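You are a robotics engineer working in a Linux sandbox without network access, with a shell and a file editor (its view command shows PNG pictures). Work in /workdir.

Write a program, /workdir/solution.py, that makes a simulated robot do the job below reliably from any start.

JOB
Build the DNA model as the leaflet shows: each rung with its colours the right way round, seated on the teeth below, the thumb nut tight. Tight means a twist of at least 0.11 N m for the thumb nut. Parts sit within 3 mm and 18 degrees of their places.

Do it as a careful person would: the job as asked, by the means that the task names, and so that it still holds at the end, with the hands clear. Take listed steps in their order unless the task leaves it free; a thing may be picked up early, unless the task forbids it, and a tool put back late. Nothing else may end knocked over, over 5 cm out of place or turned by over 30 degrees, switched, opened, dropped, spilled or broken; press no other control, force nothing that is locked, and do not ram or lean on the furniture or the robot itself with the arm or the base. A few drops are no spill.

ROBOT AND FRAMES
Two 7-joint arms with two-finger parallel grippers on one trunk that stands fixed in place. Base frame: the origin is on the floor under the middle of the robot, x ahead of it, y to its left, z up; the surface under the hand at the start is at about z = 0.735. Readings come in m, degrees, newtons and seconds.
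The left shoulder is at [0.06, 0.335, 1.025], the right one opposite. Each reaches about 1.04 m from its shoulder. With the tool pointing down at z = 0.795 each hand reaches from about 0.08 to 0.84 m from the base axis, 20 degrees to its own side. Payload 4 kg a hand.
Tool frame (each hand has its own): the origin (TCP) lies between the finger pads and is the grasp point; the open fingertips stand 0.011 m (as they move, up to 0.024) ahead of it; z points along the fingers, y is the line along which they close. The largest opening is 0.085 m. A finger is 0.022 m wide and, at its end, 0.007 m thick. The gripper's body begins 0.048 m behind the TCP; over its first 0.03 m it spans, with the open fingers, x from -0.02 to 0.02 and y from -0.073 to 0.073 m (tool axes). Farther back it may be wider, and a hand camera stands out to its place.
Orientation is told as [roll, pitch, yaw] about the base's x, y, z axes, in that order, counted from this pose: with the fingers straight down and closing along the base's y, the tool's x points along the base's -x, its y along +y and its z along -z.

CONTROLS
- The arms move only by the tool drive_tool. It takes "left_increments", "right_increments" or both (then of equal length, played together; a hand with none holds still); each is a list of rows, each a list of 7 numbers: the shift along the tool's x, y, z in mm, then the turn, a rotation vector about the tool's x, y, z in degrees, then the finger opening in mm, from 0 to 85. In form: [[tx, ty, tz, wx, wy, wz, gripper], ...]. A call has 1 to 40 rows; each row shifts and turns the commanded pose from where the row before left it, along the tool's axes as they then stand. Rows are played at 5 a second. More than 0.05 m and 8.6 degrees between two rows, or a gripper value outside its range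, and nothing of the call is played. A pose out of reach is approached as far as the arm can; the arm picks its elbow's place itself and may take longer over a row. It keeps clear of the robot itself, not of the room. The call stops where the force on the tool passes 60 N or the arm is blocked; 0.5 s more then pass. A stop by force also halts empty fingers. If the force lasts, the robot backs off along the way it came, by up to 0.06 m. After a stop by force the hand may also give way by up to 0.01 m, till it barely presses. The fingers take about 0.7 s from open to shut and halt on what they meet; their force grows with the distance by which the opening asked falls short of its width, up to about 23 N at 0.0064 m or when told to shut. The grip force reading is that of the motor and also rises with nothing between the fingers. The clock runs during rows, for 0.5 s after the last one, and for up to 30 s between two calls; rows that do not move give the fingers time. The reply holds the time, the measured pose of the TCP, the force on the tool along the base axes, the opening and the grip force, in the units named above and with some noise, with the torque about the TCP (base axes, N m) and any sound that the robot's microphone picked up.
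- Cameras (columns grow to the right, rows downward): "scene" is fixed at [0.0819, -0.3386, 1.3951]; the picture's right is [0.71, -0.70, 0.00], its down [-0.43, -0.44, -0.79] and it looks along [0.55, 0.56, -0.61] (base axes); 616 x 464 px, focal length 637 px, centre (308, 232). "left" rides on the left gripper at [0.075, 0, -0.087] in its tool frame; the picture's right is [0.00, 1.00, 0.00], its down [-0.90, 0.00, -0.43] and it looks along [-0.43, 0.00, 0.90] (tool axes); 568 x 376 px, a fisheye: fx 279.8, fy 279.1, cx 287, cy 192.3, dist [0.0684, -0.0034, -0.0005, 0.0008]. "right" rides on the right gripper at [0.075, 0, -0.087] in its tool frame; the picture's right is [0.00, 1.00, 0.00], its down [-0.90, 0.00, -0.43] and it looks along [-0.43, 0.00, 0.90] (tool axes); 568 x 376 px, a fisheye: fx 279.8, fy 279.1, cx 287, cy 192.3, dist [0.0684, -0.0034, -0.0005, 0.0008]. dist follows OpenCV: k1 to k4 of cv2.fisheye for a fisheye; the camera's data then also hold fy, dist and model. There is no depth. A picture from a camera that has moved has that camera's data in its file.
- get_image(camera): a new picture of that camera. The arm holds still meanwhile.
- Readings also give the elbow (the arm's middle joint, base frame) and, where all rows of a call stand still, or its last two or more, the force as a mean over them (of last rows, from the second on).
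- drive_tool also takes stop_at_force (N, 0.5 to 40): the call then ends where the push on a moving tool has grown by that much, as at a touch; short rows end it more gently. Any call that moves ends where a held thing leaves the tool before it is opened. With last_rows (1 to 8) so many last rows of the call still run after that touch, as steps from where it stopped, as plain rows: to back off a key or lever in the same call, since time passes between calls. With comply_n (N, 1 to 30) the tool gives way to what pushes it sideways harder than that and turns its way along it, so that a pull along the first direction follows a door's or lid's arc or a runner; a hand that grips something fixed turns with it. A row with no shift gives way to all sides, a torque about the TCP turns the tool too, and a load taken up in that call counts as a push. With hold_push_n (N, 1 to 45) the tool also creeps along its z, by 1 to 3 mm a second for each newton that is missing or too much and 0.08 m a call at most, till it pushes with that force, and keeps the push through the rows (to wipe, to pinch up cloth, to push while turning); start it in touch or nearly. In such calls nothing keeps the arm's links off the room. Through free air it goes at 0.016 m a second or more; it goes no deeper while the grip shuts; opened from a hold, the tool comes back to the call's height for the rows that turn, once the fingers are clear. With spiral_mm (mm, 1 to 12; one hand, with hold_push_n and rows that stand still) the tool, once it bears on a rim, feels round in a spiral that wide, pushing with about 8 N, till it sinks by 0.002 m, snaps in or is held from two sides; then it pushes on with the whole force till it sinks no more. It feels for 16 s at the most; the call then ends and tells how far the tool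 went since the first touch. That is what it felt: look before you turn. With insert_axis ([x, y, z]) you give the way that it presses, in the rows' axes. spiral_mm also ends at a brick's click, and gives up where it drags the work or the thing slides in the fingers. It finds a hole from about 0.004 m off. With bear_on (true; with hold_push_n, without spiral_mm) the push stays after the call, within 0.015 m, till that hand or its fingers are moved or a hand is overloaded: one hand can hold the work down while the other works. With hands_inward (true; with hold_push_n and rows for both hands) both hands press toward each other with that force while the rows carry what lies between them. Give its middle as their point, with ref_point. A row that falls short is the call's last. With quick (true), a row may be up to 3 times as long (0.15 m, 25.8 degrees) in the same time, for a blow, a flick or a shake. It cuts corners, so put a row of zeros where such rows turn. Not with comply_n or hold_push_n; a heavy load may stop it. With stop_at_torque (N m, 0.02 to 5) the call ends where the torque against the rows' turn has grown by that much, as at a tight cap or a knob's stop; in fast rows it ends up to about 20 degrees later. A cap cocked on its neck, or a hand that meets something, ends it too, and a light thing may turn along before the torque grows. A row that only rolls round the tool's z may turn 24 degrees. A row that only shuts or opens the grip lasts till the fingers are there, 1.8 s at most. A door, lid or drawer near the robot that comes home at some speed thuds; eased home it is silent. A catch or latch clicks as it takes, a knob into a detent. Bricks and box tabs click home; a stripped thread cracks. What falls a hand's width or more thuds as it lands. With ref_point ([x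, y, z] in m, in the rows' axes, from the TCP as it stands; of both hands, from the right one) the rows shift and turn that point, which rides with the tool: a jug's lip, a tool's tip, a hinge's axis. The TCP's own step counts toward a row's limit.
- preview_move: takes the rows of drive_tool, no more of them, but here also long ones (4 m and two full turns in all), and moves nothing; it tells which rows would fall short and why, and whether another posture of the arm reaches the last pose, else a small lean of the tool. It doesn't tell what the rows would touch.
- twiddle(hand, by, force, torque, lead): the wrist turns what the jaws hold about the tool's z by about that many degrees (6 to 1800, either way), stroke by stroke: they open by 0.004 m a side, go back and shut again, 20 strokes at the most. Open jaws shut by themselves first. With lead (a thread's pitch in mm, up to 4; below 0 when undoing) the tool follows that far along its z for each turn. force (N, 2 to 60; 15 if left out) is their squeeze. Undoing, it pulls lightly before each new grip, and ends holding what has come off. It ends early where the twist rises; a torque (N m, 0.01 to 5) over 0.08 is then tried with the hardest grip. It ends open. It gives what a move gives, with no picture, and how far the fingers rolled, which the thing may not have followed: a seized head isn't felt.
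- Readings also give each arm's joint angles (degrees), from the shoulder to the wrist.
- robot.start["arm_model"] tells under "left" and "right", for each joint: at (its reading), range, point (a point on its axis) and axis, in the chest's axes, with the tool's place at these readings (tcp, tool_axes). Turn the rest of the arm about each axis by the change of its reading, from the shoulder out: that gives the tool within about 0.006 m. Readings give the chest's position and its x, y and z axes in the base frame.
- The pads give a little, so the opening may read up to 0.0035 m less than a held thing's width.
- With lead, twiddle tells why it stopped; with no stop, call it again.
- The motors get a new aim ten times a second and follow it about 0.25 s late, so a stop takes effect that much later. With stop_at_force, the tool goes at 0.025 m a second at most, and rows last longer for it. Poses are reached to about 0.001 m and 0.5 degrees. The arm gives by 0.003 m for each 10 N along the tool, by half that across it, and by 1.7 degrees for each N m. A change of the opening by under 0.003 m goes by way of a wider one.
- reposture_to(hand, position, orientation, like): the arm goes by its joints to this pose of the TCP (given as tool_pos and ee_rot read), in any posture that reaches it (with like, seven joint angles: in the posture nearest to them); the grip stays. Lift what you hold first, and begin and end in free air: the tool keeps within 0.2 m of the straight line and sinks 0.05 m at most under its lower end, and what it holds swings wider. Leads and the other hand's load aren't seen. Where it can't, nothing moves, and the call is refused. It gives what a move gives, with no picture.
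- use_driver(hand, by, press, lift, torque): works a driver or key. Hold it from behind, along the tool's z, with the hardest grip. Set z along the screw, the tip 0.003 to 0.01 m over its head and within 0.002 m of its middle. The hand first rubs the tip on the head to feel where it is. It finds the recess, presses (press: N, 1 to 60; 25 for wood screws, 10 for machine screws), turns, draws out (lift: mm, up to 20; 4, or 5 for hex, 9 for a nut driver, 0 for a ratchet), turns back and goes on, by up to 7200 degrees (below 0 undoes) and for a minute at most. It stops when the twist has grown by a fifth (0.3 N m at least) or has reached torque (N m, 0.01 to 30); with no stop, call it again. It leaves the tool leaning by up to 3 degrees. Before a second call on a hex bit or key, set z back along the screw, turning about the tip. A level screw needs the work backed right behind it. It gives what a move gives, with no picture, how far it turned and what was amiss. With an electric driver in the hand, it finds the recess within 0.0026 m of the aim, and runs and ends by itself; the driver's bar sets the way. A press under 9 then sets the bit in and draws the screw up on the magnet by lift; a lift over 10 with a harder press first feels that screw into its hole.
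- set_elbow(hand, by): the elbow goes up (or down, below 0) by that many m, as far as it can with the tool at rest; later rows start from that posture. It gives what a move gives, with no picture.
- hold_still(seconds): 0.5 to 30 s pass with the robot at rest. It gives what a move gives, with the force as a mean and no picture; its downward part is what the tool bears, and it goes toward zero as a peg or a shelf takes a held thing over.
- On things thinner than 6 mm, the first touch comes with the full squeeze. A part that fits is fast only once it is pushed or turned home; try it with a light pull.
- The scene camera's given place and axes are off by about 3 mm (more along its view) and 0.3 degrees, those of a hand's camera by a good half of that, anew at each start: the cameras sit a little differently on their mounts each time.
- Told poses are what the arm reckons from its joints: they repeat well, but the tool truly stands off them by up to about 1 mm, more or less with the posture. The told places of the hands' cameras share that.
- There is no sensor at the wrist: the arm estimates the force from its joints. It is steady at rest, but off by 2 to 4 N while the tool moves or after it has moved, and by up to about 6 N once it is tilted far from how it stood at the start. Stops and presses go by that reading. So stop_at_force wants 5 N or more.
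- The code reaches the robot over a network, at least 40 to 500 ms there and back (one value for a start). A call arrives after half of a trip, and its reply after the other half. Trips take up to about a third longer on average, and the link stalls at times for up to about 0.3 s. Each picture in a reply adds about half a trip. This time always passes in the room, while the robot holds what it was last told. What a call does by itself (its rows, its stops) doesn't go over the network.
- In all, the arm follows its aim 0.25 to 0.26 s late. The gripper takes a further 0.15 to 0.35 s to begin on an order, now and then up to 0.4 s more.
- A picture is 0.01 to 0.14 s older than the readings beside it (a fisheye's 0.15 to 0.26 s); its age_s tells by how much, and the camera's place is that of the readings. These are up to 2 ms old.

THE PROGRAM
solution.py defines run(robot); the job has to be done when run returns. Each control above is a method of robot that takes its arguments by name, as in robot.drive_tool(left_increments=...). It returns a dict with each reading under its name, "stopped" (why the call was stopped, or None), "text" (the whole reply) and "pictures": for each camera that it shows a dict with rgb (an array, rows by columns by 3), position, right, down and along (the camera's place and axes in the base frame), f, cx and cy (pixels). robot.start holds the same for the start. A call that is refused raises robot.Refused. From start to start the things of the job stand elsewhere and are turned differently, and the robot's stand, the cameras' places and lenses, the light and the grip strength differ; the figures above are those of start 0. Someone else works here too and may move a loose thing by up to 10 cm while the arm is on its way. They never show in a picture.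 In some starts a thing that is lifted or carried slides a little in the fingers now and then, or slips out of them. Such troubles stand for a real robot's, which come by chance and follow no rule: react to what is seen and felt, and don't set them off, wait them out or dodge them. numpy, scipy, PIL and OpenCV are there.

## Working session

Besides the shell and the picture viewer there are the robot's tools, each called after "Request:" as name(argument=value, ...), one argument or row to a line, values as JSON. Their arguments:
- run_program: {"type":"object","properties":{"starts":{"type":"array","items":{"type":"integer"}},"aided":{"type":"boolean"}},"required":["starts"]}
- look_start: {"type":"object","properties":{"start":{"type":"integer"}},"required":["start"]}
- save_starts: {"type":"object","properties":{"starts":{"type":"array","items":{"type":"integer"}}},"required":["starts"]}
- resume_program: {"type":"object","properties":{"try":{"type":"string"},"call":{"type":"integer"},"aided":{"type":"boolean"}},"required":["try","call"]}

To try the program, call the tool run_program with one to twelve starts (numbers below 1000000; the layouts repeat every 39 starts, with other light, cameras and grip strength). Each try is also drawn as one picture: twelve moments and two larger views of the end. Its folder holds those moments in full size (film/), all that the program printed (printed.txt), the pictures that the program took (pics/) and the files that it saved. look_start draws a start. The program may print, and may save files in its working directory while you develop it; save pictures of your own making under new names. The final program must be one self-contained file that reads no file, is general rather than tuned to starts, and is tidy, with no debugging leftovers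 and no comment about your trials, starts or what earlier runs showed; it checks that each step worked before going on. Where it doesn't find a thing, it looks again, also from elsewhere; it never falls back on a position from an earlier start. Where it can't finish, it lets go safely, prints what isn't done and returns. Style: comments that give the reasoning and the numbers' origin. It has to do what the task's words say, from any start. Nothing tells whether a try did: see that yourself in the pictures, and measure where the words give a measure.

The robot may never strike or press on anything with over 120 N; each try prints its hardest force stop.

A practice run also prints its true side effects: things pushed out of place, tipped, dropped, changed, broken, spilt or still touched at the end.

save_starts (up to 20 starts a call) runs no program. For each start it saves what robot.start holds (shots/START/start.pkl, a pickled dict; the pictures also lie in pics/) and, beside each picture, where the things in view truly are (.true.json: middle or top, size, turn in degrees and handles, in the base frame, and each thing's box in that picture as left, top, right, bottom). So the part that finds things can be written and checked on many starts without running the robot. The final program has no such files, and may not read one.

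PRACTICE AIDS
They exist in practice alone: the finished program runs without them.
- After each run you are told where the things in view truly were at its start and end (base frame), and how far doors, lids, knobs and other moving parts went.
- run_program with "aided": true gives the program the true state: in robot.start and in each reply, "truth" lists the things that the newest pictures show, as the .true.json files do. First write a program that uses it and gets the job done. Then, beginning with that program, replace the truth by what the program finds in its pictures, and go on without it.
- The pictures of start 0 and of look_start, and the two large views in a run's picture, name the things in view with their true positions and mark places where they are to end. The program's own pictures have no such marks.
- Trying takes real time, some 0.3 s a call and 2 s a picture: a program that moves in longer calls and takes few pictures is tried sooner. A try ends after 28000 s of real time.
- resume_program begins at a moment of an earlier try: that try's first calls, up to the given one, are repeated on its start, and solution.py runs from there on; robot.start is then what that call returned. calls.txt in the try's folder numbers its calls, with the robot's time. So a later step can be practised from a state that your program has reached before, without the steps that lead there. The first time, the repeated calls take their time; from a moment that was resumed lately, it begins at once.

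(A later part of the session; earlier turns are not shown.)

```bash
cd /workdir && cat src/e_hand.py src/f_plan.py
```

```text
# ---------------------------------------------------------------- the arms

DOWN = np.diag([-1.0, 1.0, -1.0])
# With the TCP this high, the fingers and their load pass 40 mm over the rod.
SAFE_Z = 1.015
# With the TCP this high, a slanting rung still passes 20 mm over all that lies on the table.
LOW_Z = 0.855
# The first six joint angles of a waiting arm with its elbow up and a little outward.
AT_REST = [-98, 40, -108, 108, 37, 87]


class Setback(Exception):
    """A step did not go as meant; the caller makes the hands safe and looks again."""


class OutOfReach(Setback):
    """A part lies where no grip fits."""


def pointing_down(p, camera_side=180.0, lean=0.0):
    """A tool pose with its camera on that bearing, and the wrist leaning that way too."""
    return Pose(p, turn(UP, camera_side) @ turn(Y, lean) @ turn(X, 180))


def between(start, end, shift, swing):
    """Poses from just after start up to end, at most that far apart."""
    spin = Rotation.from_matrix(start.R.T @ end.R).as_rotvec()
    count = max(np.linalg.norm(end.p - start.p) / shift, np.degrees(np.linalg.norm(spin)) / swing)
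    shares = np.linspace(0, 1, int(count) + 2)[1:]
    return [Pose(start.p + s * (end.p - start.p), start.R @ Rotation.from_rotvec(s * spin).as_matrix()) for s in shares]


def along(path, shift, swing):
    return [pose for start, end in zip(path, path[1:]) for pose in between(start, end, shift, swing)]


def rows_for(path, opening):
    steps = [start.inverse() @ end for start, end in zip(path, path[1:])]
    return [[*map(float, 1000 * step.p), *map(float, Rotation.from_matrix(step.R).as_rotvec(degrees=True)),
             float(1000 * opening)] for step in steps]


class Hand:
    """One arm with its gripper and camera."""

    def __init__(self, robot, name):
        self.robot, self.name, self.side = robot, name, 1 if name == "left" else -1
        self.reply = robot.start
        self.opening = 0.085
        self.drift, self.mount_error, self.wood = np.zeros(3), np.zeros(3), np.ones(3)
        model = robot.start["arm_model"][name]
        shoulder, elbow, wrist = np.array(model["point"])[[1, 3, 5]]
        self.shoulder = shoulder + robot.start["chest position"]
        self.links = np.linalg.norm([elbow - shoulder, wrist - elbow, model["tcp"] - wrist], axis=1)
        # Every trip goes by way of home, from where a straight move reaches all that the arm can.
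        self.home = np.array([0.4, 0.12 + 0.25 * self.side, 1.03])
        self.grip_width = 0.0
        self.calibrated = self.parked = False
        self.way_out = []

    def call(self, control, **arguments):
        try:
            return getattr(self.robot, control)(**arguments)
        except self.robot.Refused as refusal:
            raise Setback(f"the robot refused {control}: {refusal}") from refusal

    def read(self, what):
        return np.array(self.reply[f"{self.name}_{what}"])

    @property
    def pose(self):
        """The tool's pose in the frame of the last picture, which the readings miss by up to 1 mm."""
        R = Rotation.from_euler("xyz", self.read("ee_rot"), degrees=True).as_matrix() @ DOWN
        return Pose(self.read("tool_pos") - self.drift, R)

    @property
    def width(self):
        return float(self.read("gripper_width"))

    @property
    def holding(self):
        """The thinnest grip, on a bar, reads over 5 mm."""
        return self.opening == 0 and self.width > 0.003

    def check_grip(self):
        """A part that slides to a thinner place, or leaves the rod between the pads, changes the width by over 3 mm."""
        if not self.holding or abs(self.width - self.grip_width) > 0.003:
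            raise Setback("the part slipped")

    def posture(self, tool, swivel=30):
        """For a tool pose: how far the arm is from its limits (0 at one of them), and joint 7's angle.

        The elbow is taken to stand up and that far outward; the arm likes to hold it at 30 degrees.
        """
        upper, fore, hand = self.links
        wrist = tool.p - hand * tool.R[:, 2]
        span = np.linalg.norm(wrist - self.shoulder)
        ahead = (wrist - self.shoulder) / span
        up = unit(UP - ahead * ahead[2])
        up = np.cos(np.radians(swivel)) * up - np.sin(np.radians(swivel)) * self.side * np.cross(ahead, up)
        c = np.clip((upper ** 2 + span ** 2 - fore ** 2) / (2 * upper * span), -1, 0.9999)
        upper_arm = c * ahead + np.sqrt(1 - c * c) * up
        forearm = wrist - self.shoulder - upper * upper_arm
        hinge = np.cross(forearm, tool.R[:, 2])
        joint5 = angle_between(np.cross(upper_arm, forearm), hinge)
        joint6 = angle_between(forearm, tool.R[:, 2])
        joint7 = wrap(180 + self.side * np.degrees(np.arctan2(hinge @ tool.R[:, 0], hinge @ tool.R[:, 1])))
        # One unit of ease is 0.1 m of reach or 25 degrees of a joint. Joint 6 near 0 locks the wrist.
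        # The last two terms keep the wrist off the other, parked hand and off the trunk.
        ease = min((upper + fore - 0.006 - span) / 0.1, (span - 0.27) / 0.1, (115 - joint6) / 25, (joint6 - 15) / 25,
                   (170 - joint5) / 25, (self.side * (wrist[1] - 0.05) + 0.3) / 0.1, (wrist[0] - 0.14) / 0.1)
        return ease, joint7

    def ease(self, tools):
        """The least ease over these poses. Where it is small, the arm helps itself by swinging its elbow."""
        ease = min(self.posture(tool)[0] for tool in tools)
        if -0.7 < ease < 0.3:
            ease = max(ease, *(min(0.3, *(self.posture(tool, swivel)[0] - 0.1 for tool in tools)) for swivel in (0, 60)))
        return ease

    def drawn_in(self, pose):
        """The pose, brought nearer to the shoulder if the arm could else not look from both sides of it."""
        inward = unit((self.shoulder - pose.p) * (1, 1, 0))
        options = []
        for back in (0, 0.02, 0.04, 0.06):
            near = pose.shifted(back * inward)
            options.append((self.ease([near @ Pose(0.04 * Y), near @ Pose(-0.04 * Y)]), near))
            if options[-1][0] > 0.1:
                break
        return max(options, key=lambda option: option[0])[1]

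    def upright(self, place, joint7):
        """The pose that points down at that place with joint 7 at that angle."""
        straight = self.posture(pointing_down(place))[1]
        return pointing_down(place, 180 + self.side * (straight - joint7))

    def home_pose(self):
        return self.upright(self.home, np.clip(self.read("joint angles")[6], -150, 150))

    def can(self, path):
        """Whether the arm itself says that it can follow these poses."""
        rows = rows_for([self.pose] + along([self.pose] + path, 0.5, 100), self.opening)
        return "fall short" not in self.call("preview_move", **{self.name + "_increments": rows})["text"]

    def drive(self, rows, **options):
        """Plays rows; tells whether all of them were played."""
        self.parked = False
        for first in range(0, len(rows), 40):
            self.reply = self.call("drive_tool", **{self.name + "_increments": rows[first:first + 40]}, **options)
            NOW[0] = self.reply["time"]  #dbg
            if self.reply["stopped"]:
                log("stopped", self.name, self.reply["stopped"], eul(self.pose), self.read("force"))  #dbg
                return False
        return True

    def move(self, *path, pace=0.04, rest=0, **options):
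        """Goes through the poses at pace metres a row, and stands still for rest more rows."""
        poses = [self.pose] + along([self.pose, *path], pace, 8)
        return self.drive(rows_for(poses + poses[-1:] * rest, self.opening), **options)

    def go(self, *path, **options):
        """A move that has to arrive."""
        if not self.move(*path, **options):
            raise Setback(f"the {self.name} arm was stopped: {self.reply['stopped']}")
        if np.linalg.norm(self.pose.p - path[-1].p) > 0.008:
            log("short", eul(self.pose), eul(path[-1]), self.read("force"), self.read("joint angles"))  #dbg
            raise Setback(f"the {self.name} arm fell short")

    def set_fingers(self, opening):
        self.opening = opening
        self.move(self.pose)

    def grasp(self):
        self.set_fingers(0)
        self.grip_width = self.width
        log("closed", self.width, self.read("grip_force"), self.read("force"))  #dbg
        if not self.holding:
            raise Setback("the fingers closed on nothing")

    def roll(self, by):
        """Rolls round the tool's own axis, which may go at up to 24 degrees a row."""
        count = int(abs(by) / 20) + 1
        self.drive([[0, 0, 0, 0, 0, float(by / count), 1000 * self.opening]] * count)

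    def leave(self):
        """Goes back up to the safe height, by the way it came down if there is one."""
        path = [pose for pose in self.way_out if pose.p[2] > self.pose.p[2] - 0.003] or [self.pose.at_height(SAFE_Z)]
        if self.pose.p[2] < SAFE_Z - 0.005 and not self.move(*path):
            raise Setback(f"the {self.name} arm was stopped on its way up: {self.reply['stopped']}")
        self.way_out = []

    def route(self, *path):
        """Poses at home that wind joint 7 so that the arm can go on through the path; None if there are none."""
        aim = self.posture(path[0])[1]
        for joint7 in (aim, aim - 360 * np.sign(aim)):
            # Joint 7 ends at 175 degrees, and the arm's own choice of elbow shifts it by up to 20.
            angles = np.clip([self.read("joint angles")[6], joint7], -155, 155)
            via = [self.upright(self.home, angle) for angle in np.linspace(*angles, 4)]
            if abs(joint7) < 230 and self.can([*via, *path]):
                return via
        return None

    def travel(self, *path, then=(), rest=0):
        """Goes to a path by way of home, in a posture from which it can go on through the poses in then."""
        self.leave()
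        via = self.route(*path, *then)
        if via is None:
            log("no route", [eul(p) for p in (*path, *then)], self.read("joint angles"))  #dbg
            raise Setback(f"the {self.name} arm cannot reach {np.round(path[-1].p, 2)}")
        self.way_out = list(path[::-1])
        self.go(*via, *path, rest=rest)

    def park(self):
        """Waits on its own side, at least 0.2 m from wherever the other wrist may go."""
        if self.parked:
            return
        joint7 = float(np.clip(self.read("joint angles")[6], -130, 130))
        self.travel(self.upright([0.3, 0.05 + 0.5 * self.side, 1.03], joint7))
        log("park", self.name, self.read("joint angles"))  #dbg
        # With its shoulder the other way round, the arm would meet the end of joint 1 over the table.
        if np.abs(self.read("joint angles")[:6] - AT_REST).max() > 100:
            with suppress(Setback):
                self.reply = self.call("reposture_to", hand=self.name, like=AT_REST + [joint7],
                                       position=self.read("tool_pos").tolist(), orientation=self.read("ee_rot").tolist())
            log("repostured", self.read("joint angles"), eul(self.pose), self.reply["stopped"])  #dbg
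        self.parked = True

    def picture(self):
        reply = self.robot.get_image(camera=self.name); TRUTH[0] = reply.get("truth"); return reply["pictures"][self.name]  #dbg
        return self.call("get_image", camera=self.name)["pictures"][self.name]

    def look(self):
        view = View(self.picture(), self.width, self.mount_error, self.wood)
        self.drift = self.read("tool_pos") - view.tool.p
        keep(view, self)  #dbg
        return view

    def look_from(self, pose):
        """A picture is up to 0.26 s old, so the arm first stands still for two rows."""
        self.go(pose, rest=2)
        return self.look()

    def look_twice(self, pose, apart=0.07):
        """A stereo pair, from either side of the pose."""
        return [self.look_from(pose @ Pose([0, side * apart / 2, 0])) for side in (1, -1)]

    def calibrate(self):
        """Over the bare front of the table: the wood's colour, and the camera's place on the hand."""
        self.travel(pointing_down([0.32, 0.19 * self.side, SAFE_Z]), rest=2)
        picture = self.picture()
        self.wood = np.median(picture["rgb"][100:220, 150:420].reshape(-1, 3), axis=0)
        self.mount_error = mount_error(picture, 0.085, self.wood)
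        self.calibrated = True
        log("cal", self.name, self.wood, self.mount_error * 1000)  #dbg
        self.park()


# ---------------------------------------------------------------- choosing a grip

# A grip is the tool's pose in a thing's frame. A way leads to it: from the safe
# height, through a pose to look from and one just above the grip, to the grip.
Way = namedtuple("Way", "merit hand thing grip path")
NUT_STEP = len(SEQUENCE)
ROD_TOP = TABLE + ROD_H
# Leaning by 32 degrees, the hand's body just misses the rod at the lowest seat; 36 leaves 7 mm.
LEAN = 36
# A thing that is rolled by up to this much is righted by turning the hand as it sets it down.
MOST_ROLL = 45
# What a hand carries reaches this far from the thing's middle.
LOAD_R = 0.055


def grip_at(place, side, lean, depth):
    """Closes across the x axis at that place, leaning to that side, the pads' lowest corner that deep."""
    R = pointing_down((0, 0, 0), 0, lean).R
    corner = np.array([0.011 - 0.005 * lean / LEAN, 0, -depth]) if lean >= 0 else np.array([-0.009, 0, -depth])
    return level(place * X, side) @ Pose(corner - R @ [0.011 if lean >= 0 else -0.011, 0, 0.024], R)


# On a hub the pads stop 2.5 mm above its base. They are turned by 8 degrees so
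# that they miss the teeth's corners, which would else twist the rung that far.
RUNG_GRIPS = [grip_at(0, side - 8, LEAN, 0.007) for side in (0, 180)]
NUT_GRIPS = [grip_at(0, side, 0, 0.0037) for side in range(0, 360, 30)]


def opening_for(thing):
    """9 mm to spare on either side."""
    return 0.047 if thing.name == "nut" else 0.04


def ball_grip(place, lean):
    """The ball's middle lies 6 mm inside the pads' end and, with a lean, 6 mm inside their lower edge."""
    R = pointing_down((0, 0, 0), 0, lean).R
    return Pose(place * X - R @ (0.005 * np.sign(lean), 0, 0.018), R)


def moving_grips(thing):
    """Yields grips that are good enough to move a thing, each with its drawback."""
    if thing.name == "nut":
        # Standing on its rim, it is taken from the side from which a swing of the hand lays it flat.
        for side, lean in product([270] if thing.roll else range(0, 360, 45), (0, 18, 36)):
            yield grip_at(0, side, lean, 0.0037), lean / 1000
        return
    # The hub is the surest hold on a rung that is not rolled. A ball fits the pads at any
    # roll. The bar is hardly longer than a pad is wide, so it allows of little lean.
    square = abs(thing.roll) <= 10
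    for side, (lean, roll) in product((0, 180), ((0, 0), (18, 0), (36, 0), (-15, 0), (0, 10), (0, -10))):
        frame, drawback = Pose(R=turn(UP, side) @ turn(X, roll)), abs(lean) / 600 + abs(roll) / 100
        yield frame @ grip_at(0, 0, lean, 0.006), drawback + (0 if square else 0.15)
        for end in (1, -1):
            yield frame @ ball_grip(end * BALL_AT, lean), drawback + (0.12 if square else 0)
            if lean < 30:
                yield frame @ grip_at(end * 0.023, 0, lean, 0.006), drawback + (0.05 if square else 0.2)


def tight_grips(thing):
    """Yields weaker grips for a thing beside a peg, a board's edge or the stand: shallow ones, and skew ones."""
    for lean in (0, 18, 36, 50):
        # The pads' lowest corner takes the top 4.5 mm of a hub or the nut, right at its middle.
        corner, drawback = 0.005 * lean / LEAN - 0.009 if lean else 0, 0.3 + lean / 500
        if thing.name == "nut":
            for side in (255, 270, 285) if thing.roll else range(0, 360, 15):
                yield level((0, 0, 0), side) @ grip_at(corner, 0, lean, -0.002), drawback
            continue
        # A pad that is skew by up to 20 degrees meets the hub or a ball about as soon as the bar.
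        for side in (-20, 0, 20, 160, 180, 200):
            yield level((0, 0, 0), side) @ grip_at(corner, 0, lean, -0.001), drawback
            for end in (1, -1):
                yield level(end * BALL_AT * X, side) @ ball_grip(0, lean).shifted(0.002 * UP), drawback


def name_for(step):
    if step == NUT_STEP:
        return "nut"
    return SEQUENCE[step] if SEQUENCE[step] in ("red", "yellow") else PARTNER[SEQUENCE[step]]


def goal_for(stand, step):
    """Where the part of that step belongs."""
    if step == NUT_STEP:
        return level(stand.apply((SEAT_H + step * PITCH + 0.004 + NUT_H / 2) * UP))
    return stand @ seat(step) @ level((0, 0, 0), 0 if SEQUENCE[step] == name_for(step) else 180)


def over_rod(hand, tool):
    """For a tool pose on the stand: where the hand comes in, and where it looks from."""
    return hand.drawn_in(tool.at_height(SAFE_Z)), hand.drawn_in(tool.at_height(SAFE_Z - 0.02))


def seat_ease(hand, tool):
    """The ease of coming over the rod, looking from both sides and going down to this tool pose."""
    entry, over = over_rod(hand, tool)
    return hand.ease([entry, over @ Pose(0.04 * Y), over @ Pose(-0.04 * Y), tool.at_height(SAFE_Z - 0.022), tool])


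def fitters(hands, stand, step):
    """Each hand and grip for fitting the part of that step, with the ease it would have on the stand."""
    goal = goal_for(stand, step)
    if step == NUT_STEP:
        # The nut is round, so how it was taken does not matter on the rod.
        eases = [seat_ease(hand, goal @ turning_grip(hand, stand)) for hand in hands]
        return [(ease, hand, grip) for ease, hand in zip(eases, hands) for grip in NUT_GRIPS]
    return [(seat_ease(hand, goal @ grip), hand, grip) for hand in hands for grip in RUNG_GRIPS]


def way_to(hand, thing, grip, obstacles, enough=0.8):
    """The best way to a grip. Its merit is the least of the arm's ease and the spare gap round the hand in 12 mm."""
    tool, opening = thing.pose @ grip, opening_for(thing)
    above = tool.shifted(0.025 * UP)
    hover = above.shifted(-0.04 * tool.R[:, 2])
    near = [tool, above, hover @ Pose(0.035 * Y), hover, hover @ Pose(-0.035 * Y)]
    merit = min(enough, hand.ease(near)) if lowest_point(tool, opening) > TABLE + 0.0005 else -1
    if merit > 0:
        merit = min(merit, (clearance(near, opening, obstacles) - 0.001) / 0.012)
    best = Way(-np.inf, hand, thing, grip, None)
    # Far out, the arm can only come up by drawing in towards its shoulder.
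    for back in (0, 0.08, 0.16) if merit > 0 else ():
        entry = hover.at_height(SAFE_Z).shifted(back * unit((hand.shoulder - hover.p) * (1, 1, 0)))
        rising = between(hover, entry, 0.03, 8)
        load = min(np.linalg.norm(obstacles - (pose @ grip.inverse()).p, axis=1).min() for pose in rising[1:])
        slope = min(hand.ease([entry]) + 0.1, clearance(rising, opening, obstacles) / 0.015 - 0.3,
                    (load - LOAD_R) / 0.015 if back else 1)
        if min(merit, slope) > best.merit:
            best = Way(min(merit, slope), hand, thing, grip, [entry, hover, above, tool])
        if slope >= merit:
            break
    return best


def alike(a, b):
    """Whether the hand can step from one pose to the other without a new trip and a new look."""
    return np.linalg.norm(a.p - b.p) < 0.035 and np.abs(a.R - b.R).max() < 0.35


def righted(goal, thing):
    """The frame of a held thing as it is set down at the goal. The nut falls flat from 45 degrees."""
    roll = thing.roll if abs(thing.roll) <= MOST_ROLL else MOST_ROLL * (thing.name == "nut")
    return goal @ Pose(R=turn(X, -roll))


def way_to_free_table(scene, hand, thing, grip, takers):
    """The way to set a held thing down on bare table, where a hand can take it with the grip for fitting."""
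    height = TABLE + (NUT_H / 2 if thing.name == "nut" else HUB_UNDER)
    takers = takers[::4] if thing.name == "nut" else takers
    places = []
    for inward, y in product(np.arange(0.11, 0.4, 0.04), np.arange(-0.2, 0.52, 0.05)):
        point = np.array([scene.front + inward, y, height])
        room = scene.room[scene.plan.cell(point)]
        for heading in range(0, 360, 30) if room > 0.075 else ():
            goal = level(point, heading)
            ease = min(hand.ease([righted(goal, thing) @ grip]), max(other.ease([goal @ hold]) for other, hold in takers))
            # Away from the table's edge, a part that slips as it is lifted stays on the table.
            places.append((min(ease, 0.8) + room + 3 * min(inward, 0.19), goal))
    obstacles = scene.obstacles(but=thing)
    best = Way(0, hand, thing, grip, None)
    for _, goal in sorted(places, key=lambda place: -place[0])[:60]:
        held = thing._replace(pose=righted(goal, thing))
        lowest = min(held.points[:, 2].min(), lowest_point(held.pose @ grip, opening_for(thing)) - 0.001)
        way = way_to(hand, held._replace(pose=held.pose.shifted((TABLE - lowest) * UP)), grip, obstacles)
        if way.merit > best.merit:
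            retake = max(way_to(other, thing._replace(pose=goal), hold, obstacles).merit for other, hold in takers)
            best = max(best, way._replace(merit=min(way.merit, max(retake, 0.01))), key=lambda option: option.merit)
        if best.merit > 0.6:
            break
    return best


def meetings(scene, load, taker):
    """How the other hand can take a rolled rung from its upper side; best first.

    Each entry holds the taker's grip and, for both hands, a pose 80 mm back and the pose at the rung.
    """
    hold = Pose(R=turn(X, -load.thing.roll)) @ load.grip
    giver = hold.apply(surface([Part(hull.points, None) for hull in hand_hulls(0.04)], 0.005))
    grips = [(grip, drawback) for grip, drawback in moving_grips(load.thing._replace(roll=0))
             if clearance([grip], 0.04, giver) > 0.008]
    # In front of the trunk and beside the stand, so high that a hand on its side clears the rod by 25 mm.
    place = scene.front + 0.2, scene.stand.p[1] - 0.17, 1.05
    options = []
    for heading, roll in product(range(0, 360, 20), range(-90, 91, 15)):
        rung = level(place, heading) @ Pose(R=turn(X, roll))
        for grip, drawback in grips:
            paths = {hand: [tool @ Pose(-0.08 * UP), tool] for hand, tool in ((load.hand, rung @ hold), (taker, rung @ grip))}
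            # Each hand points in from its own side, and neither points upward.
            facing = -sum(hand.side * path[1].R[1, 2] for hand, path in paths.items())
            if facing > 0.6 and all(path[1].R[2, 2] < 0.2 for path in paths.values()):
                ease = min(0.6, facing - 0.5, *(hand.ease(path) for hand, path in paths.items()))
                options.append((ease - drawback, grip, paths))
    return [option[1:] for option in sorted(options, key=lambda option: -option[0])]


def stand_ease(hands, stand, built):
    """The ease of the hardest step that is still to do."""
    return min(max(ease for ease, _, _ in fitters(hands, stand, step)) for step in range(built, NUT_STEP + 1))


def free_shifts(scene, but=None):
    """Yields the shifts by which the stand can be moved without touching anything."""
    obstacles = scene.obstacles(but, stand=False)[:, :2]
    yield np.zeros(3)
    for way in disc(1, 0, sides=12):
        for far in (0.022, 0.044, 0.066, 0.088):
            if np.linalg.norm(obstacles - (scene.stand.p + far * way)[:2], axis=1).min() < BASE_R + 0.006:
                break
            yield far * way


def better_place(scene, hands):
    """The shortest free shift of the stand that lets the arms do all the steps with ease."""
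    return max(free_shifts(scene), key=lambda shift: min(stand_ease(hands, scene.stand.shifted(shift), scene.built), 0.15)
               - np.linalg.norm(shift))


def place_away_from(scene, hands, thing):
    """The shortest free shift that puts the stand 0.16 m from a thing, which leaves a hand room between them."""
    def worth(shift):
        stand = scene.stand.shifted(shift)
        return (min(np.linalg.norm(stand.p - thing.pose.p), 0.16) - 0.1 * np.linalg.norm(shift)
                + min(stand_ease(hands, stand, scene.built), 0.08))
    return max(free_shifts(scene, but=thing), key=worth)


def clear_low(scene, path, grip):
    """Whether a loaded hand passes the tall things, the stand and the leaflet, by 30 mm on this path."""
    obstacles = scene.obstacles()
    tall, poses = obstacles[obstacles[:, 2] > TABLE + 0.05], along(path, 0.03, 15)
    load = min(np.linalg.norm(tall - (pose @ grip.inverse()).p, axis=1).min() for pose in poses)
    return min(clearance(poses, 0.04, tall), load - LOAD_R) >= 0.03


def path_at_rod(hand, tool):
    """The path to a tool pose on the stand, where nothing else is near."""
    above = tool.shifted(0.025 * UP)
    hover = above.shifted(-0.04 * tool.R[:, 2])
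    # Drawing in is only safe once the fingers are over the rod's end.
    if hover.p[2] > ROD_TOP + 0.03:
        hover = hand.drawn_in(hover)
    return [hand.drawn_in(hover.at_height(max(SAFE_Z, hover.p[2]))), hover, above, tool]


def turning_grip(hand, stand):
    """The grip on the nut, in its place on the rod, that leaves joint 7 free to turn both ways."""
    goal = goal_for(stand, NUT_STEP)
    return min(NUT_GRIPS, key=lambda grip: abs(hand.posture(goal @ grip)[1] + 40 * hand.side))


def way_to_base(scene, hand):
    """The path to the base's rim, from the hand's own side and between the ends of the lowest rungs."""
    obstacles = scene.obstacles()
    off_base = np.linalg.norm((obstacles - scene.stand.p)[:, :2], axis=1) > BASE_R + 0.001
    obstacles = obstacles[off_base | (obstacles[:, 2] > scene.stand.p[2] + BASE_H + 0.001)]
    options = []
    for side, lean in product(range(40, 171, 10), (36, 45, 54)):
        frame = level(scene.stand.p + BASE_H * UP, side * hand.side)
        # The pads' corner lands 56 mm from the rod: 5 mm inside the bevel of the rim.
        tool = frame @ grip_at(0.045 + 0.005 * lean / LEAN, 0, lean, 0)
        out = tool.shifted(frame.R @ (0.05, 0, 0.04))
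        entry = out.at_height(SAFE_Z).shifted(0.04 * unit((hand.shoulder - out.p) * (1, 1, 0)))
        path = [entry, out, tool.shifted(0.007 * UP), tool]
        merit = min(hand.ease(path), clearance(along(path, 0.03, 8), 0.0, obstacles) / 0.012)
        options.append((merit - abs(side - 110) / 400, path))
    merit, path = max(options, key=lambda option: option[0])
    log("base merit", merit)  #dbg
    if merit < -0.15:
        raise Setback("the other hand cannot get at the stand's base")
    return path
```

```bash
cd /workdir && sed -n 1,300p src/g_job.py
```

```text
# ---------------------------------------------------------------- the job

# The bore takes the rod from 1.3 mm off. The aim is least sure along the bar, so that is tried first.
POKES = 0.0017 * np.array([(0, 0, 0), (1, 0, 0), (-1, 0, 0), (0, 0.9, 0), (0, -0.9, 0), (2, 0, 0), (-2, 0, 0)])


# Stations (x, distance from the table's middle line, lean) from which every spot is seen at least
# twice, and the heights at which rungs are sought: on table and boards, then also on the clothes.
SURVEYS = ((((0.4, 0.1, 0), (0.34, 0.36, 0), (0.58, 0.27, 10)), (0.753,)),
           (((0.3, 0.15, 0), (0.52, 0.05, 15), (0.56, 0.45, 20)), (0.753, 0.778)))


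class Job:
    """Works in rounds. Each begins with a fresh look at the table, so nothing rests on where things once were."""

    def __init__(self, robot):
        self.hands = [Hand(robot, "left"), Hand(robot, "right")]
        self.hub_model = HubModel()
        self.built = 0
        self.scene = None
        self.tight = False
        self.stand_shift = np.zeros(3)
        self.tried = []
        self.load = None
        self.on_rod = False

    # ------------------------------------------------------------ looking

    def survey(self):
        """Each hand looks over its half of the table. If parts are missing, it looks from more places."""
        for hand in self.hands:
            if not hand.calibrated:
                hand.calibrate()
        views = []
        for stations, heights in SURVEYS:
            for hand in self.hands:
                self.other(hand).park()
                for i, (x, y, lean) in enumerate(stations):
                    pose = pointing_down([x, 0.12 + y * hand.side, 1.03], 180, lean)
                    (hand.go if i else hand.travel)(pose, rest=2)
                    views.append(hand.look())
            scene = Scene(views, self.built, heights)
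            log("survey", COUNT[0], scene.stand and eul(scene.stand), scene.stand and "".join(t.name[0] for t in scene.things))  #dbg
            if scene.stand is not None and len(scene.things) + self.on_rod > NUT_STEP - self.built:
                break
        if scene.stand is None:
            raise Setback("the stand is not to be seen")
        self.scene = scene
        # A part that slips bounces by up to 0.15 m, so it is carried well away from the table's edges and the stand.
        for hand in self.hands:
            hand.home = np.array([scene.front + 0.2, scene.stand.p[1] + 0.25 * hand.side, 1.03])

    def other(self, hand):
        return self.hands[1 - self.hands.index(hand)]

    def examine(self, way):
        """Looks closely at the thing that the way leads to, and returns it as it really lies."""
        thing, views = way.thing, way.hand.look_twice(way.path[1])
        for view in views:
            view.hide(placed(model_parts(self.built)[0 if thing.name == "nut" else 2:], self.scene.stand))
        thing, found = self.measure(views, thing)
        if found < 0.5:
            # It has been moved, or the survey misjudged it: search the two pictures for it.
            x, y, _ = way.thing.pose.p
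            plan = Plan(views, (x - 0.17, x + 0.17), (y - 0.17, y + 0.17))
            near = find_nut(plan) if thing.name == "nut" else find_rungs(plan, (0.753, 0.778))
            known = [other.pose.p for other in self.scene.things if other is not way.thing] + [self.scene.stand.p]
            for other in near:
                if other.name == thing.name and min(np.linalg.norm((other.pose.p - p)[:2]) for p in known) > 0.015:
                    thing, found = self.measure(views, other)
                    break
        log("examine", COUNT[0], thing.name, eul(thing.pose), thing.roll, round(found, 2), ((thing.pose.p - way.thing.pose.p) * 1000).round(1), true_near(thing.pose.p))  #dbg
        if found < 0.5:
            raise Setback("a part is no longer where it was")
        return self.scene.resting(thing)

    def measure(self, views, thing):
        if thing.name == "nut":
            return fit_nut(views, thing.pose.p)
        thing = thing._replace(pose=fit(views, thing.parts, thing.pose, (0.004, 0.004, 0.004, 0, 6, 4))[0])
        thing = thing._replace(roll=self.hub_model.roll(views, thing))
        pose, found = fit(views, thing.parts, thing.pose, (0.002, 0.002, 0.002, 0, 3, 2), reaches=(4, 3, 2, 2))
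        return thing._replace(pose=pose), found

    def in_hand(self, views):
        """The load as it sits in the tool's frame."""
        thing, grip = self.load.thing, self.load.grip
        pose, found = fit([view.riding() for view in views], thing.parts, grip.inverse(),
                          (0.002, 0.0005, 0.001, 0.5, 4, 4))
        log("in hand", COUNT[0], eul(grip @ pose), round(found, 2), true_near((views[-1].tool @ pose).p))  #dbg
        return pose, found

    # ------------------------------------------------------------ taking and setting down

    def choose(self, things, takers, seen_from=None, bonus=0.0):
        """The best way to one of these things: with the grip for fitting if it can be had, else to move it."""
        def ways(thing, hand, grips):
            obstacles = self.scene.obstacles(but=thing)
            for grip, drawback in grips:
                way = way_to(hand, thing, grip, obstacles)
                if way.merit > 0:
                    tool = way.path[-1]
                    repeats = sum(np.linalg.norm(tool.p - old.p) < 0.005 and np.abs(tool.R - old.R).max() < 0.1
                                  for old in self.tried)
                    at_hand = seen_from is not None and hand is seen_from.hand and alike(way.path[1], seen_from.path[1])
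                    yield way._replace(merit=way.merit + bonus * at_hand - 0.3 * repeats - drawback)

        options = [(way.merit, way, True) for thing in things if thing.upright
                   for hand, grip in takers for way in ways(thing, hand, [(grip, 0)])]
        # Moving a thing first costs a round, so it counts 0.5 less; weak grips are for when no other is left.
        for grips, enough in ((moving_grips, 0.15), (tight_grips, -0.7)):
            if not any(merit > enough for merit, _, _ in options):
                options += [(way.merit - 0.5, way, False) for thing in things
                            for hand in self.hands for way in ways(thing, hand, grips(thing))]
        if not options:
            raise OutOfReach("no hand can get at the next part")
        return max(options, key=lambda option: option[0])[1:]

    def take(self, things, takers):
        """Picks up one of the things; tells whether the grip is the one for fitting it."""
        way, direct = self.choose(things, takers)
        # Each close look may call for another grip; the longer that goes on, the more one at hand is favoured.
        for bonus in (0.05, 0.3, 0.8):
            log("way", way.hand.name, "direct" if direct else "FERRY", round(way.merit, 2), eul(way.thing.pose), eul(way.grip))  #dbg
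            hand = way.hand
            self.tried.append(way.path[-1])
            self.approach(hand, way.path, opening_for(way.thing))
            thing = self.examine(way)
            self.tried.pop()
            self.scene.things = [thing if other is way.thing else other for other in self.scene.things]
            seen_from = way
            way, direct = self.choose([thing], takers, seen_from, bonus)
            if way.hand is hand and alike(way.path[1], seen_from.path[1]):
                break
        else:
            raise Setback("the part looks different from every side")
        self.tried.append(way.path[-1])
        log("grip", direct, eul(way.grip))  #dbg
        self.close_on(hand, way.path)
        self.load = way
        self.scene.things = [other for other in self.scene.things if other is not thing]
        return direct

    def approach(self, hand, path, opening):
        """Parks the other hand, and takes this one along the path as far as the pose to look from."""
        self.other(hand).park()
        hand.opening = opening
        hand.travel(*path[:2], then=path[2:])

    def close_on(self, hand, path):
        entry, hover, above, tool = path
        hand.way_out = [above, hover, entry]
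        hand.go(hover, above, pace=0.02)
        hand.go(tool.shifted(0.006 * UP), pace=0.005, stop_at_force=14)
        hand.go(tool, pace=0.003)
        hand.grasp()

    def lift(self):
        hand = self.load.hand
        above, hover, _ = hand.way_out
        hand.go(above, pace=0.006)
        hand.go(hover)
        hand.check_grip()

    def carry(self, *path, then=()):
        """Takes the load by way of home to a path; low, so that it cannot fall far, if nothing tall is in the way."""
        hand = self.load.hand
        via = hand.route(*path, *then)
        if via:
            low = [hand.pose.at_height(max(hand.pose.p[2], LOW_Z))] + [pose.at_height(LOW_Z) for pose in via]
            # To a place on the table it stays low to the end; else it rises at home.
            low, rest = (low + [path[0].at_height(LOW_Z)], path[1:]) if path[-1].p[2] < LOW_Z else (low, (via[-1], *path))
            if clear_low(self.scene, [hand.pose] + low, self.load.grip) and hand.can([*low, *rest, *then]):
                log("carry low")  #dbg
                hand.way_out = []
                hand.go(*low, *rest)
                hand.way_out = list(path[::-1])
                return
        log("carry high")  #dbg
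        hand.travel(*path, then=then)

    def hand_over(self, takers):
        """Passes a rung that lay on its side or back to the other hand, which can then set it down upright."""
        giver, taker = self.load.hand, self.other(self.load.hand)
        left, right = self.hands
        self.carry(giver.home_pose())
        for grip, paths in meetings(self.scene, self.load, taker)[:12]:
            if all(hand.route(*path) for hand, path in paths.items()):
                break
        else:
            raise Setback("the hands cannot meet")
        upright = self.load.thing._replace(roll=0)
        way = way_to_free_table(self.scene, taker, upright, grip, takers)
        log("meet", eul(grip), [(h.name, eul(p[1])) for h, p in paths.items()])  #dbg
        if way.path is None:
            raise Setback("the table has no room for the rung")
        taker.opening = opening_for(upright)
        # They meet near the right hand's home, so that hand comes first and, whatever happens, leaves last.
        try:
            for hand in (right, left):
                hand.travel(paths[hand][0], then=paths[hand][1:])
            giver.go(paths[giver][1], pace=0.02)
            giver.check_grip()
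            taker.go(paths[taker][1], pace=0.005, stop_at_force=14)
            log("met", [h.read("joint angles") for h in self.hands], taker.reply["left_force"], taker.reply["right_force"]); taker.look()  #dbg
            taker.grasp()
            self.load = way
            giver.set_fingers(opening_for(upright))
            for hand in (giver, taker):
                hand.go(paths[hand][0], pace=0.02)
        finally:
            left.travel(left.home_pose())
        giver.park()

    def set_down(self, takers):
        """Sets the load on free table or, where there is none, back where it came from."""
        _, hand, thing, grip, path = self.load
        entry, hover, above, tool = way_to_free_table(self.scene, hand, thing, grip, takers).path or path
        log("set down", eul(tool @ grip.inverse()), eul(tool))  #dbg
        self.carry(entry, hover, above, then=[tool])
        hand.go(tool.shifted(0.008 * UP), pace=0.006)
        hand.move(tool, pace=0.002, stop_at_force=14)
        log("down", eul(tool.inverse() @ hand.pose), hand.read("force"))  #dbg
        self.load = None
        hand.set_fingers(opening_for(thing))
        hand.go(hand.pose @ Pose(-0.025 * UP), pace=0.006)

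    # ------------------------------------------------------------ at the rod

    def sight(self):
        """Over the rod: where the load has to go, and how it sits in the hand."""
        _, hand, thing, grip, _ = self.load
        _, over = over_rod(hand, goal_for(self.scene.stand, self.built) @ grip)
        views = hand.look_twice(over, apart=0.08)
        held, found = self.in_hand(views)
        slid = grip @ held
        hand.check_grip()
        if found < 0.4 or np.linalg.norm(slid.p) > 0.004 or slid.tilt > 8:
            raise Setback("the part has slid in the fingers")
        for view in views:
            view.hide(placed(thing.parts, view.tool @ held))
        return goal_for(self.find_rod(views), self.built), held

    def find_rod(self, views):
        """The stand's pose, with its place taken from the top of the rod, where it matters."""
        parts = model_parts(self.built)
        stand, found = fit(views, parts, self.scene.stand, (0.004, 0.004, 0.001, 0.3, 0.3, 3))
        top = [part for part in parts if part.corners[:, 2].max() > ROD_H - 0.04]
        rod, clear = fit(views, top, stand, (0.001, 0.001, 0.001, 0, 0, 0), reaches=(3, 2, 2))
        log("rod", COUNT[0], eul(stand), round(found, 2), (rod.apply(ROD_H * UP) * 1000).round(1), round(clear, 2))  #dbg
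        if found < 0.4:
            raise Setback("the stand is no longer where it was")
        turned = abs(wrap(stand.heading - self.scene.stand.heading)) > 6
        self.scene.stand = level(rod.apply(ROD_H * UP) - ROD_H * UP, (stand if turned else self.scene.stand).heading)
        return self.scene.stand

    def come_down_to(self, hand, tool):
        """The arm sticks by up to 0.7 mm when it reverses, so the aim is trimmed in steps that all go down."""
        for height in (0.007, 0.003, 0):
            hand.go(tool.shifted(height * UP), pace=0.01)

    def find_hole(self):
        """Brings the load's bore over the rod's end and 4 to 6 mm down it; returns the tool's pose at the seat."""
        _, hand, thing, grip, _ = self.load
        seated = goal_for(self.scene.stand, self.built) @ grip
        self.carry(over_rod(hand, seated)[0], then=[seated.at_height(SAFE_Z - 0.022), seated])
        under, depth = (NUT_H / 2, 0.007) if thing.name == "nut" else (HUB_UNDER, 0.008)
        for _ in range(2):
            goal, held = self.sight()
            for poke in POKES:
                seated = goal.shifted(level((0, 0, 0), hand.pose.heading).apply(poke)) @ held.inverse()
                self.come_down_to(hand, seated.shifted((self.scene.stand.p[2] + ROD_H + under + 0.002 - goal.p[2]) * UP))
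                start = hand.pose
                # Landing on the rod's end instead, the arm gives 3 mm for each 10 N and presses with under 20 N.
                self.on_rod = True
                hand.move(start.shifted(-depth * UP), pace=0.002, rest=1)
                log("poke", poke * 1000, ((hand.pose.p - start.p) * 1000).round(1), hand.read("force"))  #dbg
                hand.check_grip()
                if start.p[2] - hand.pose.p[2] > depth - 0.0025:
                    return seated
                hand.go(hand.pose.shifted(0.014 * UP), pace=0.01)
                self.on_rod = False
        raise Setback("the part does not go on the rod")

    def lower(self, hand, seated):
        """Slides the held rung down the rod, trimming the line as it goes, and lets go on the seat."""
        catches = 0
        while hand.pose.p[2] > seated.p[2] + 0.01:
            # The hub can catch where the rod's metal stud ends. It is then lifted and led down a little to one side.
            aside = turn(UP, 135 * catches) @ X * 0.0008 * bool(catches)
            pose = seated.shifted(aside).at_height(max(seated.p[2] + 0.007, hand.pose.p[2] - 0.06))
            if not hand.move(pose, pace=0.005, stop_at_force=12) or hand.pose.p[2] > pose.p[2] + 0.003:
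                catches += 1
                log("catch", eul(hand.pose), hand.read("force"))  #dbg
                hand.check_grip()
                if catches > 8:
                    raise Setback("the rung does not slide down the rod")
                hand.move(hand.pose.shifted(0.004 * UP))
```

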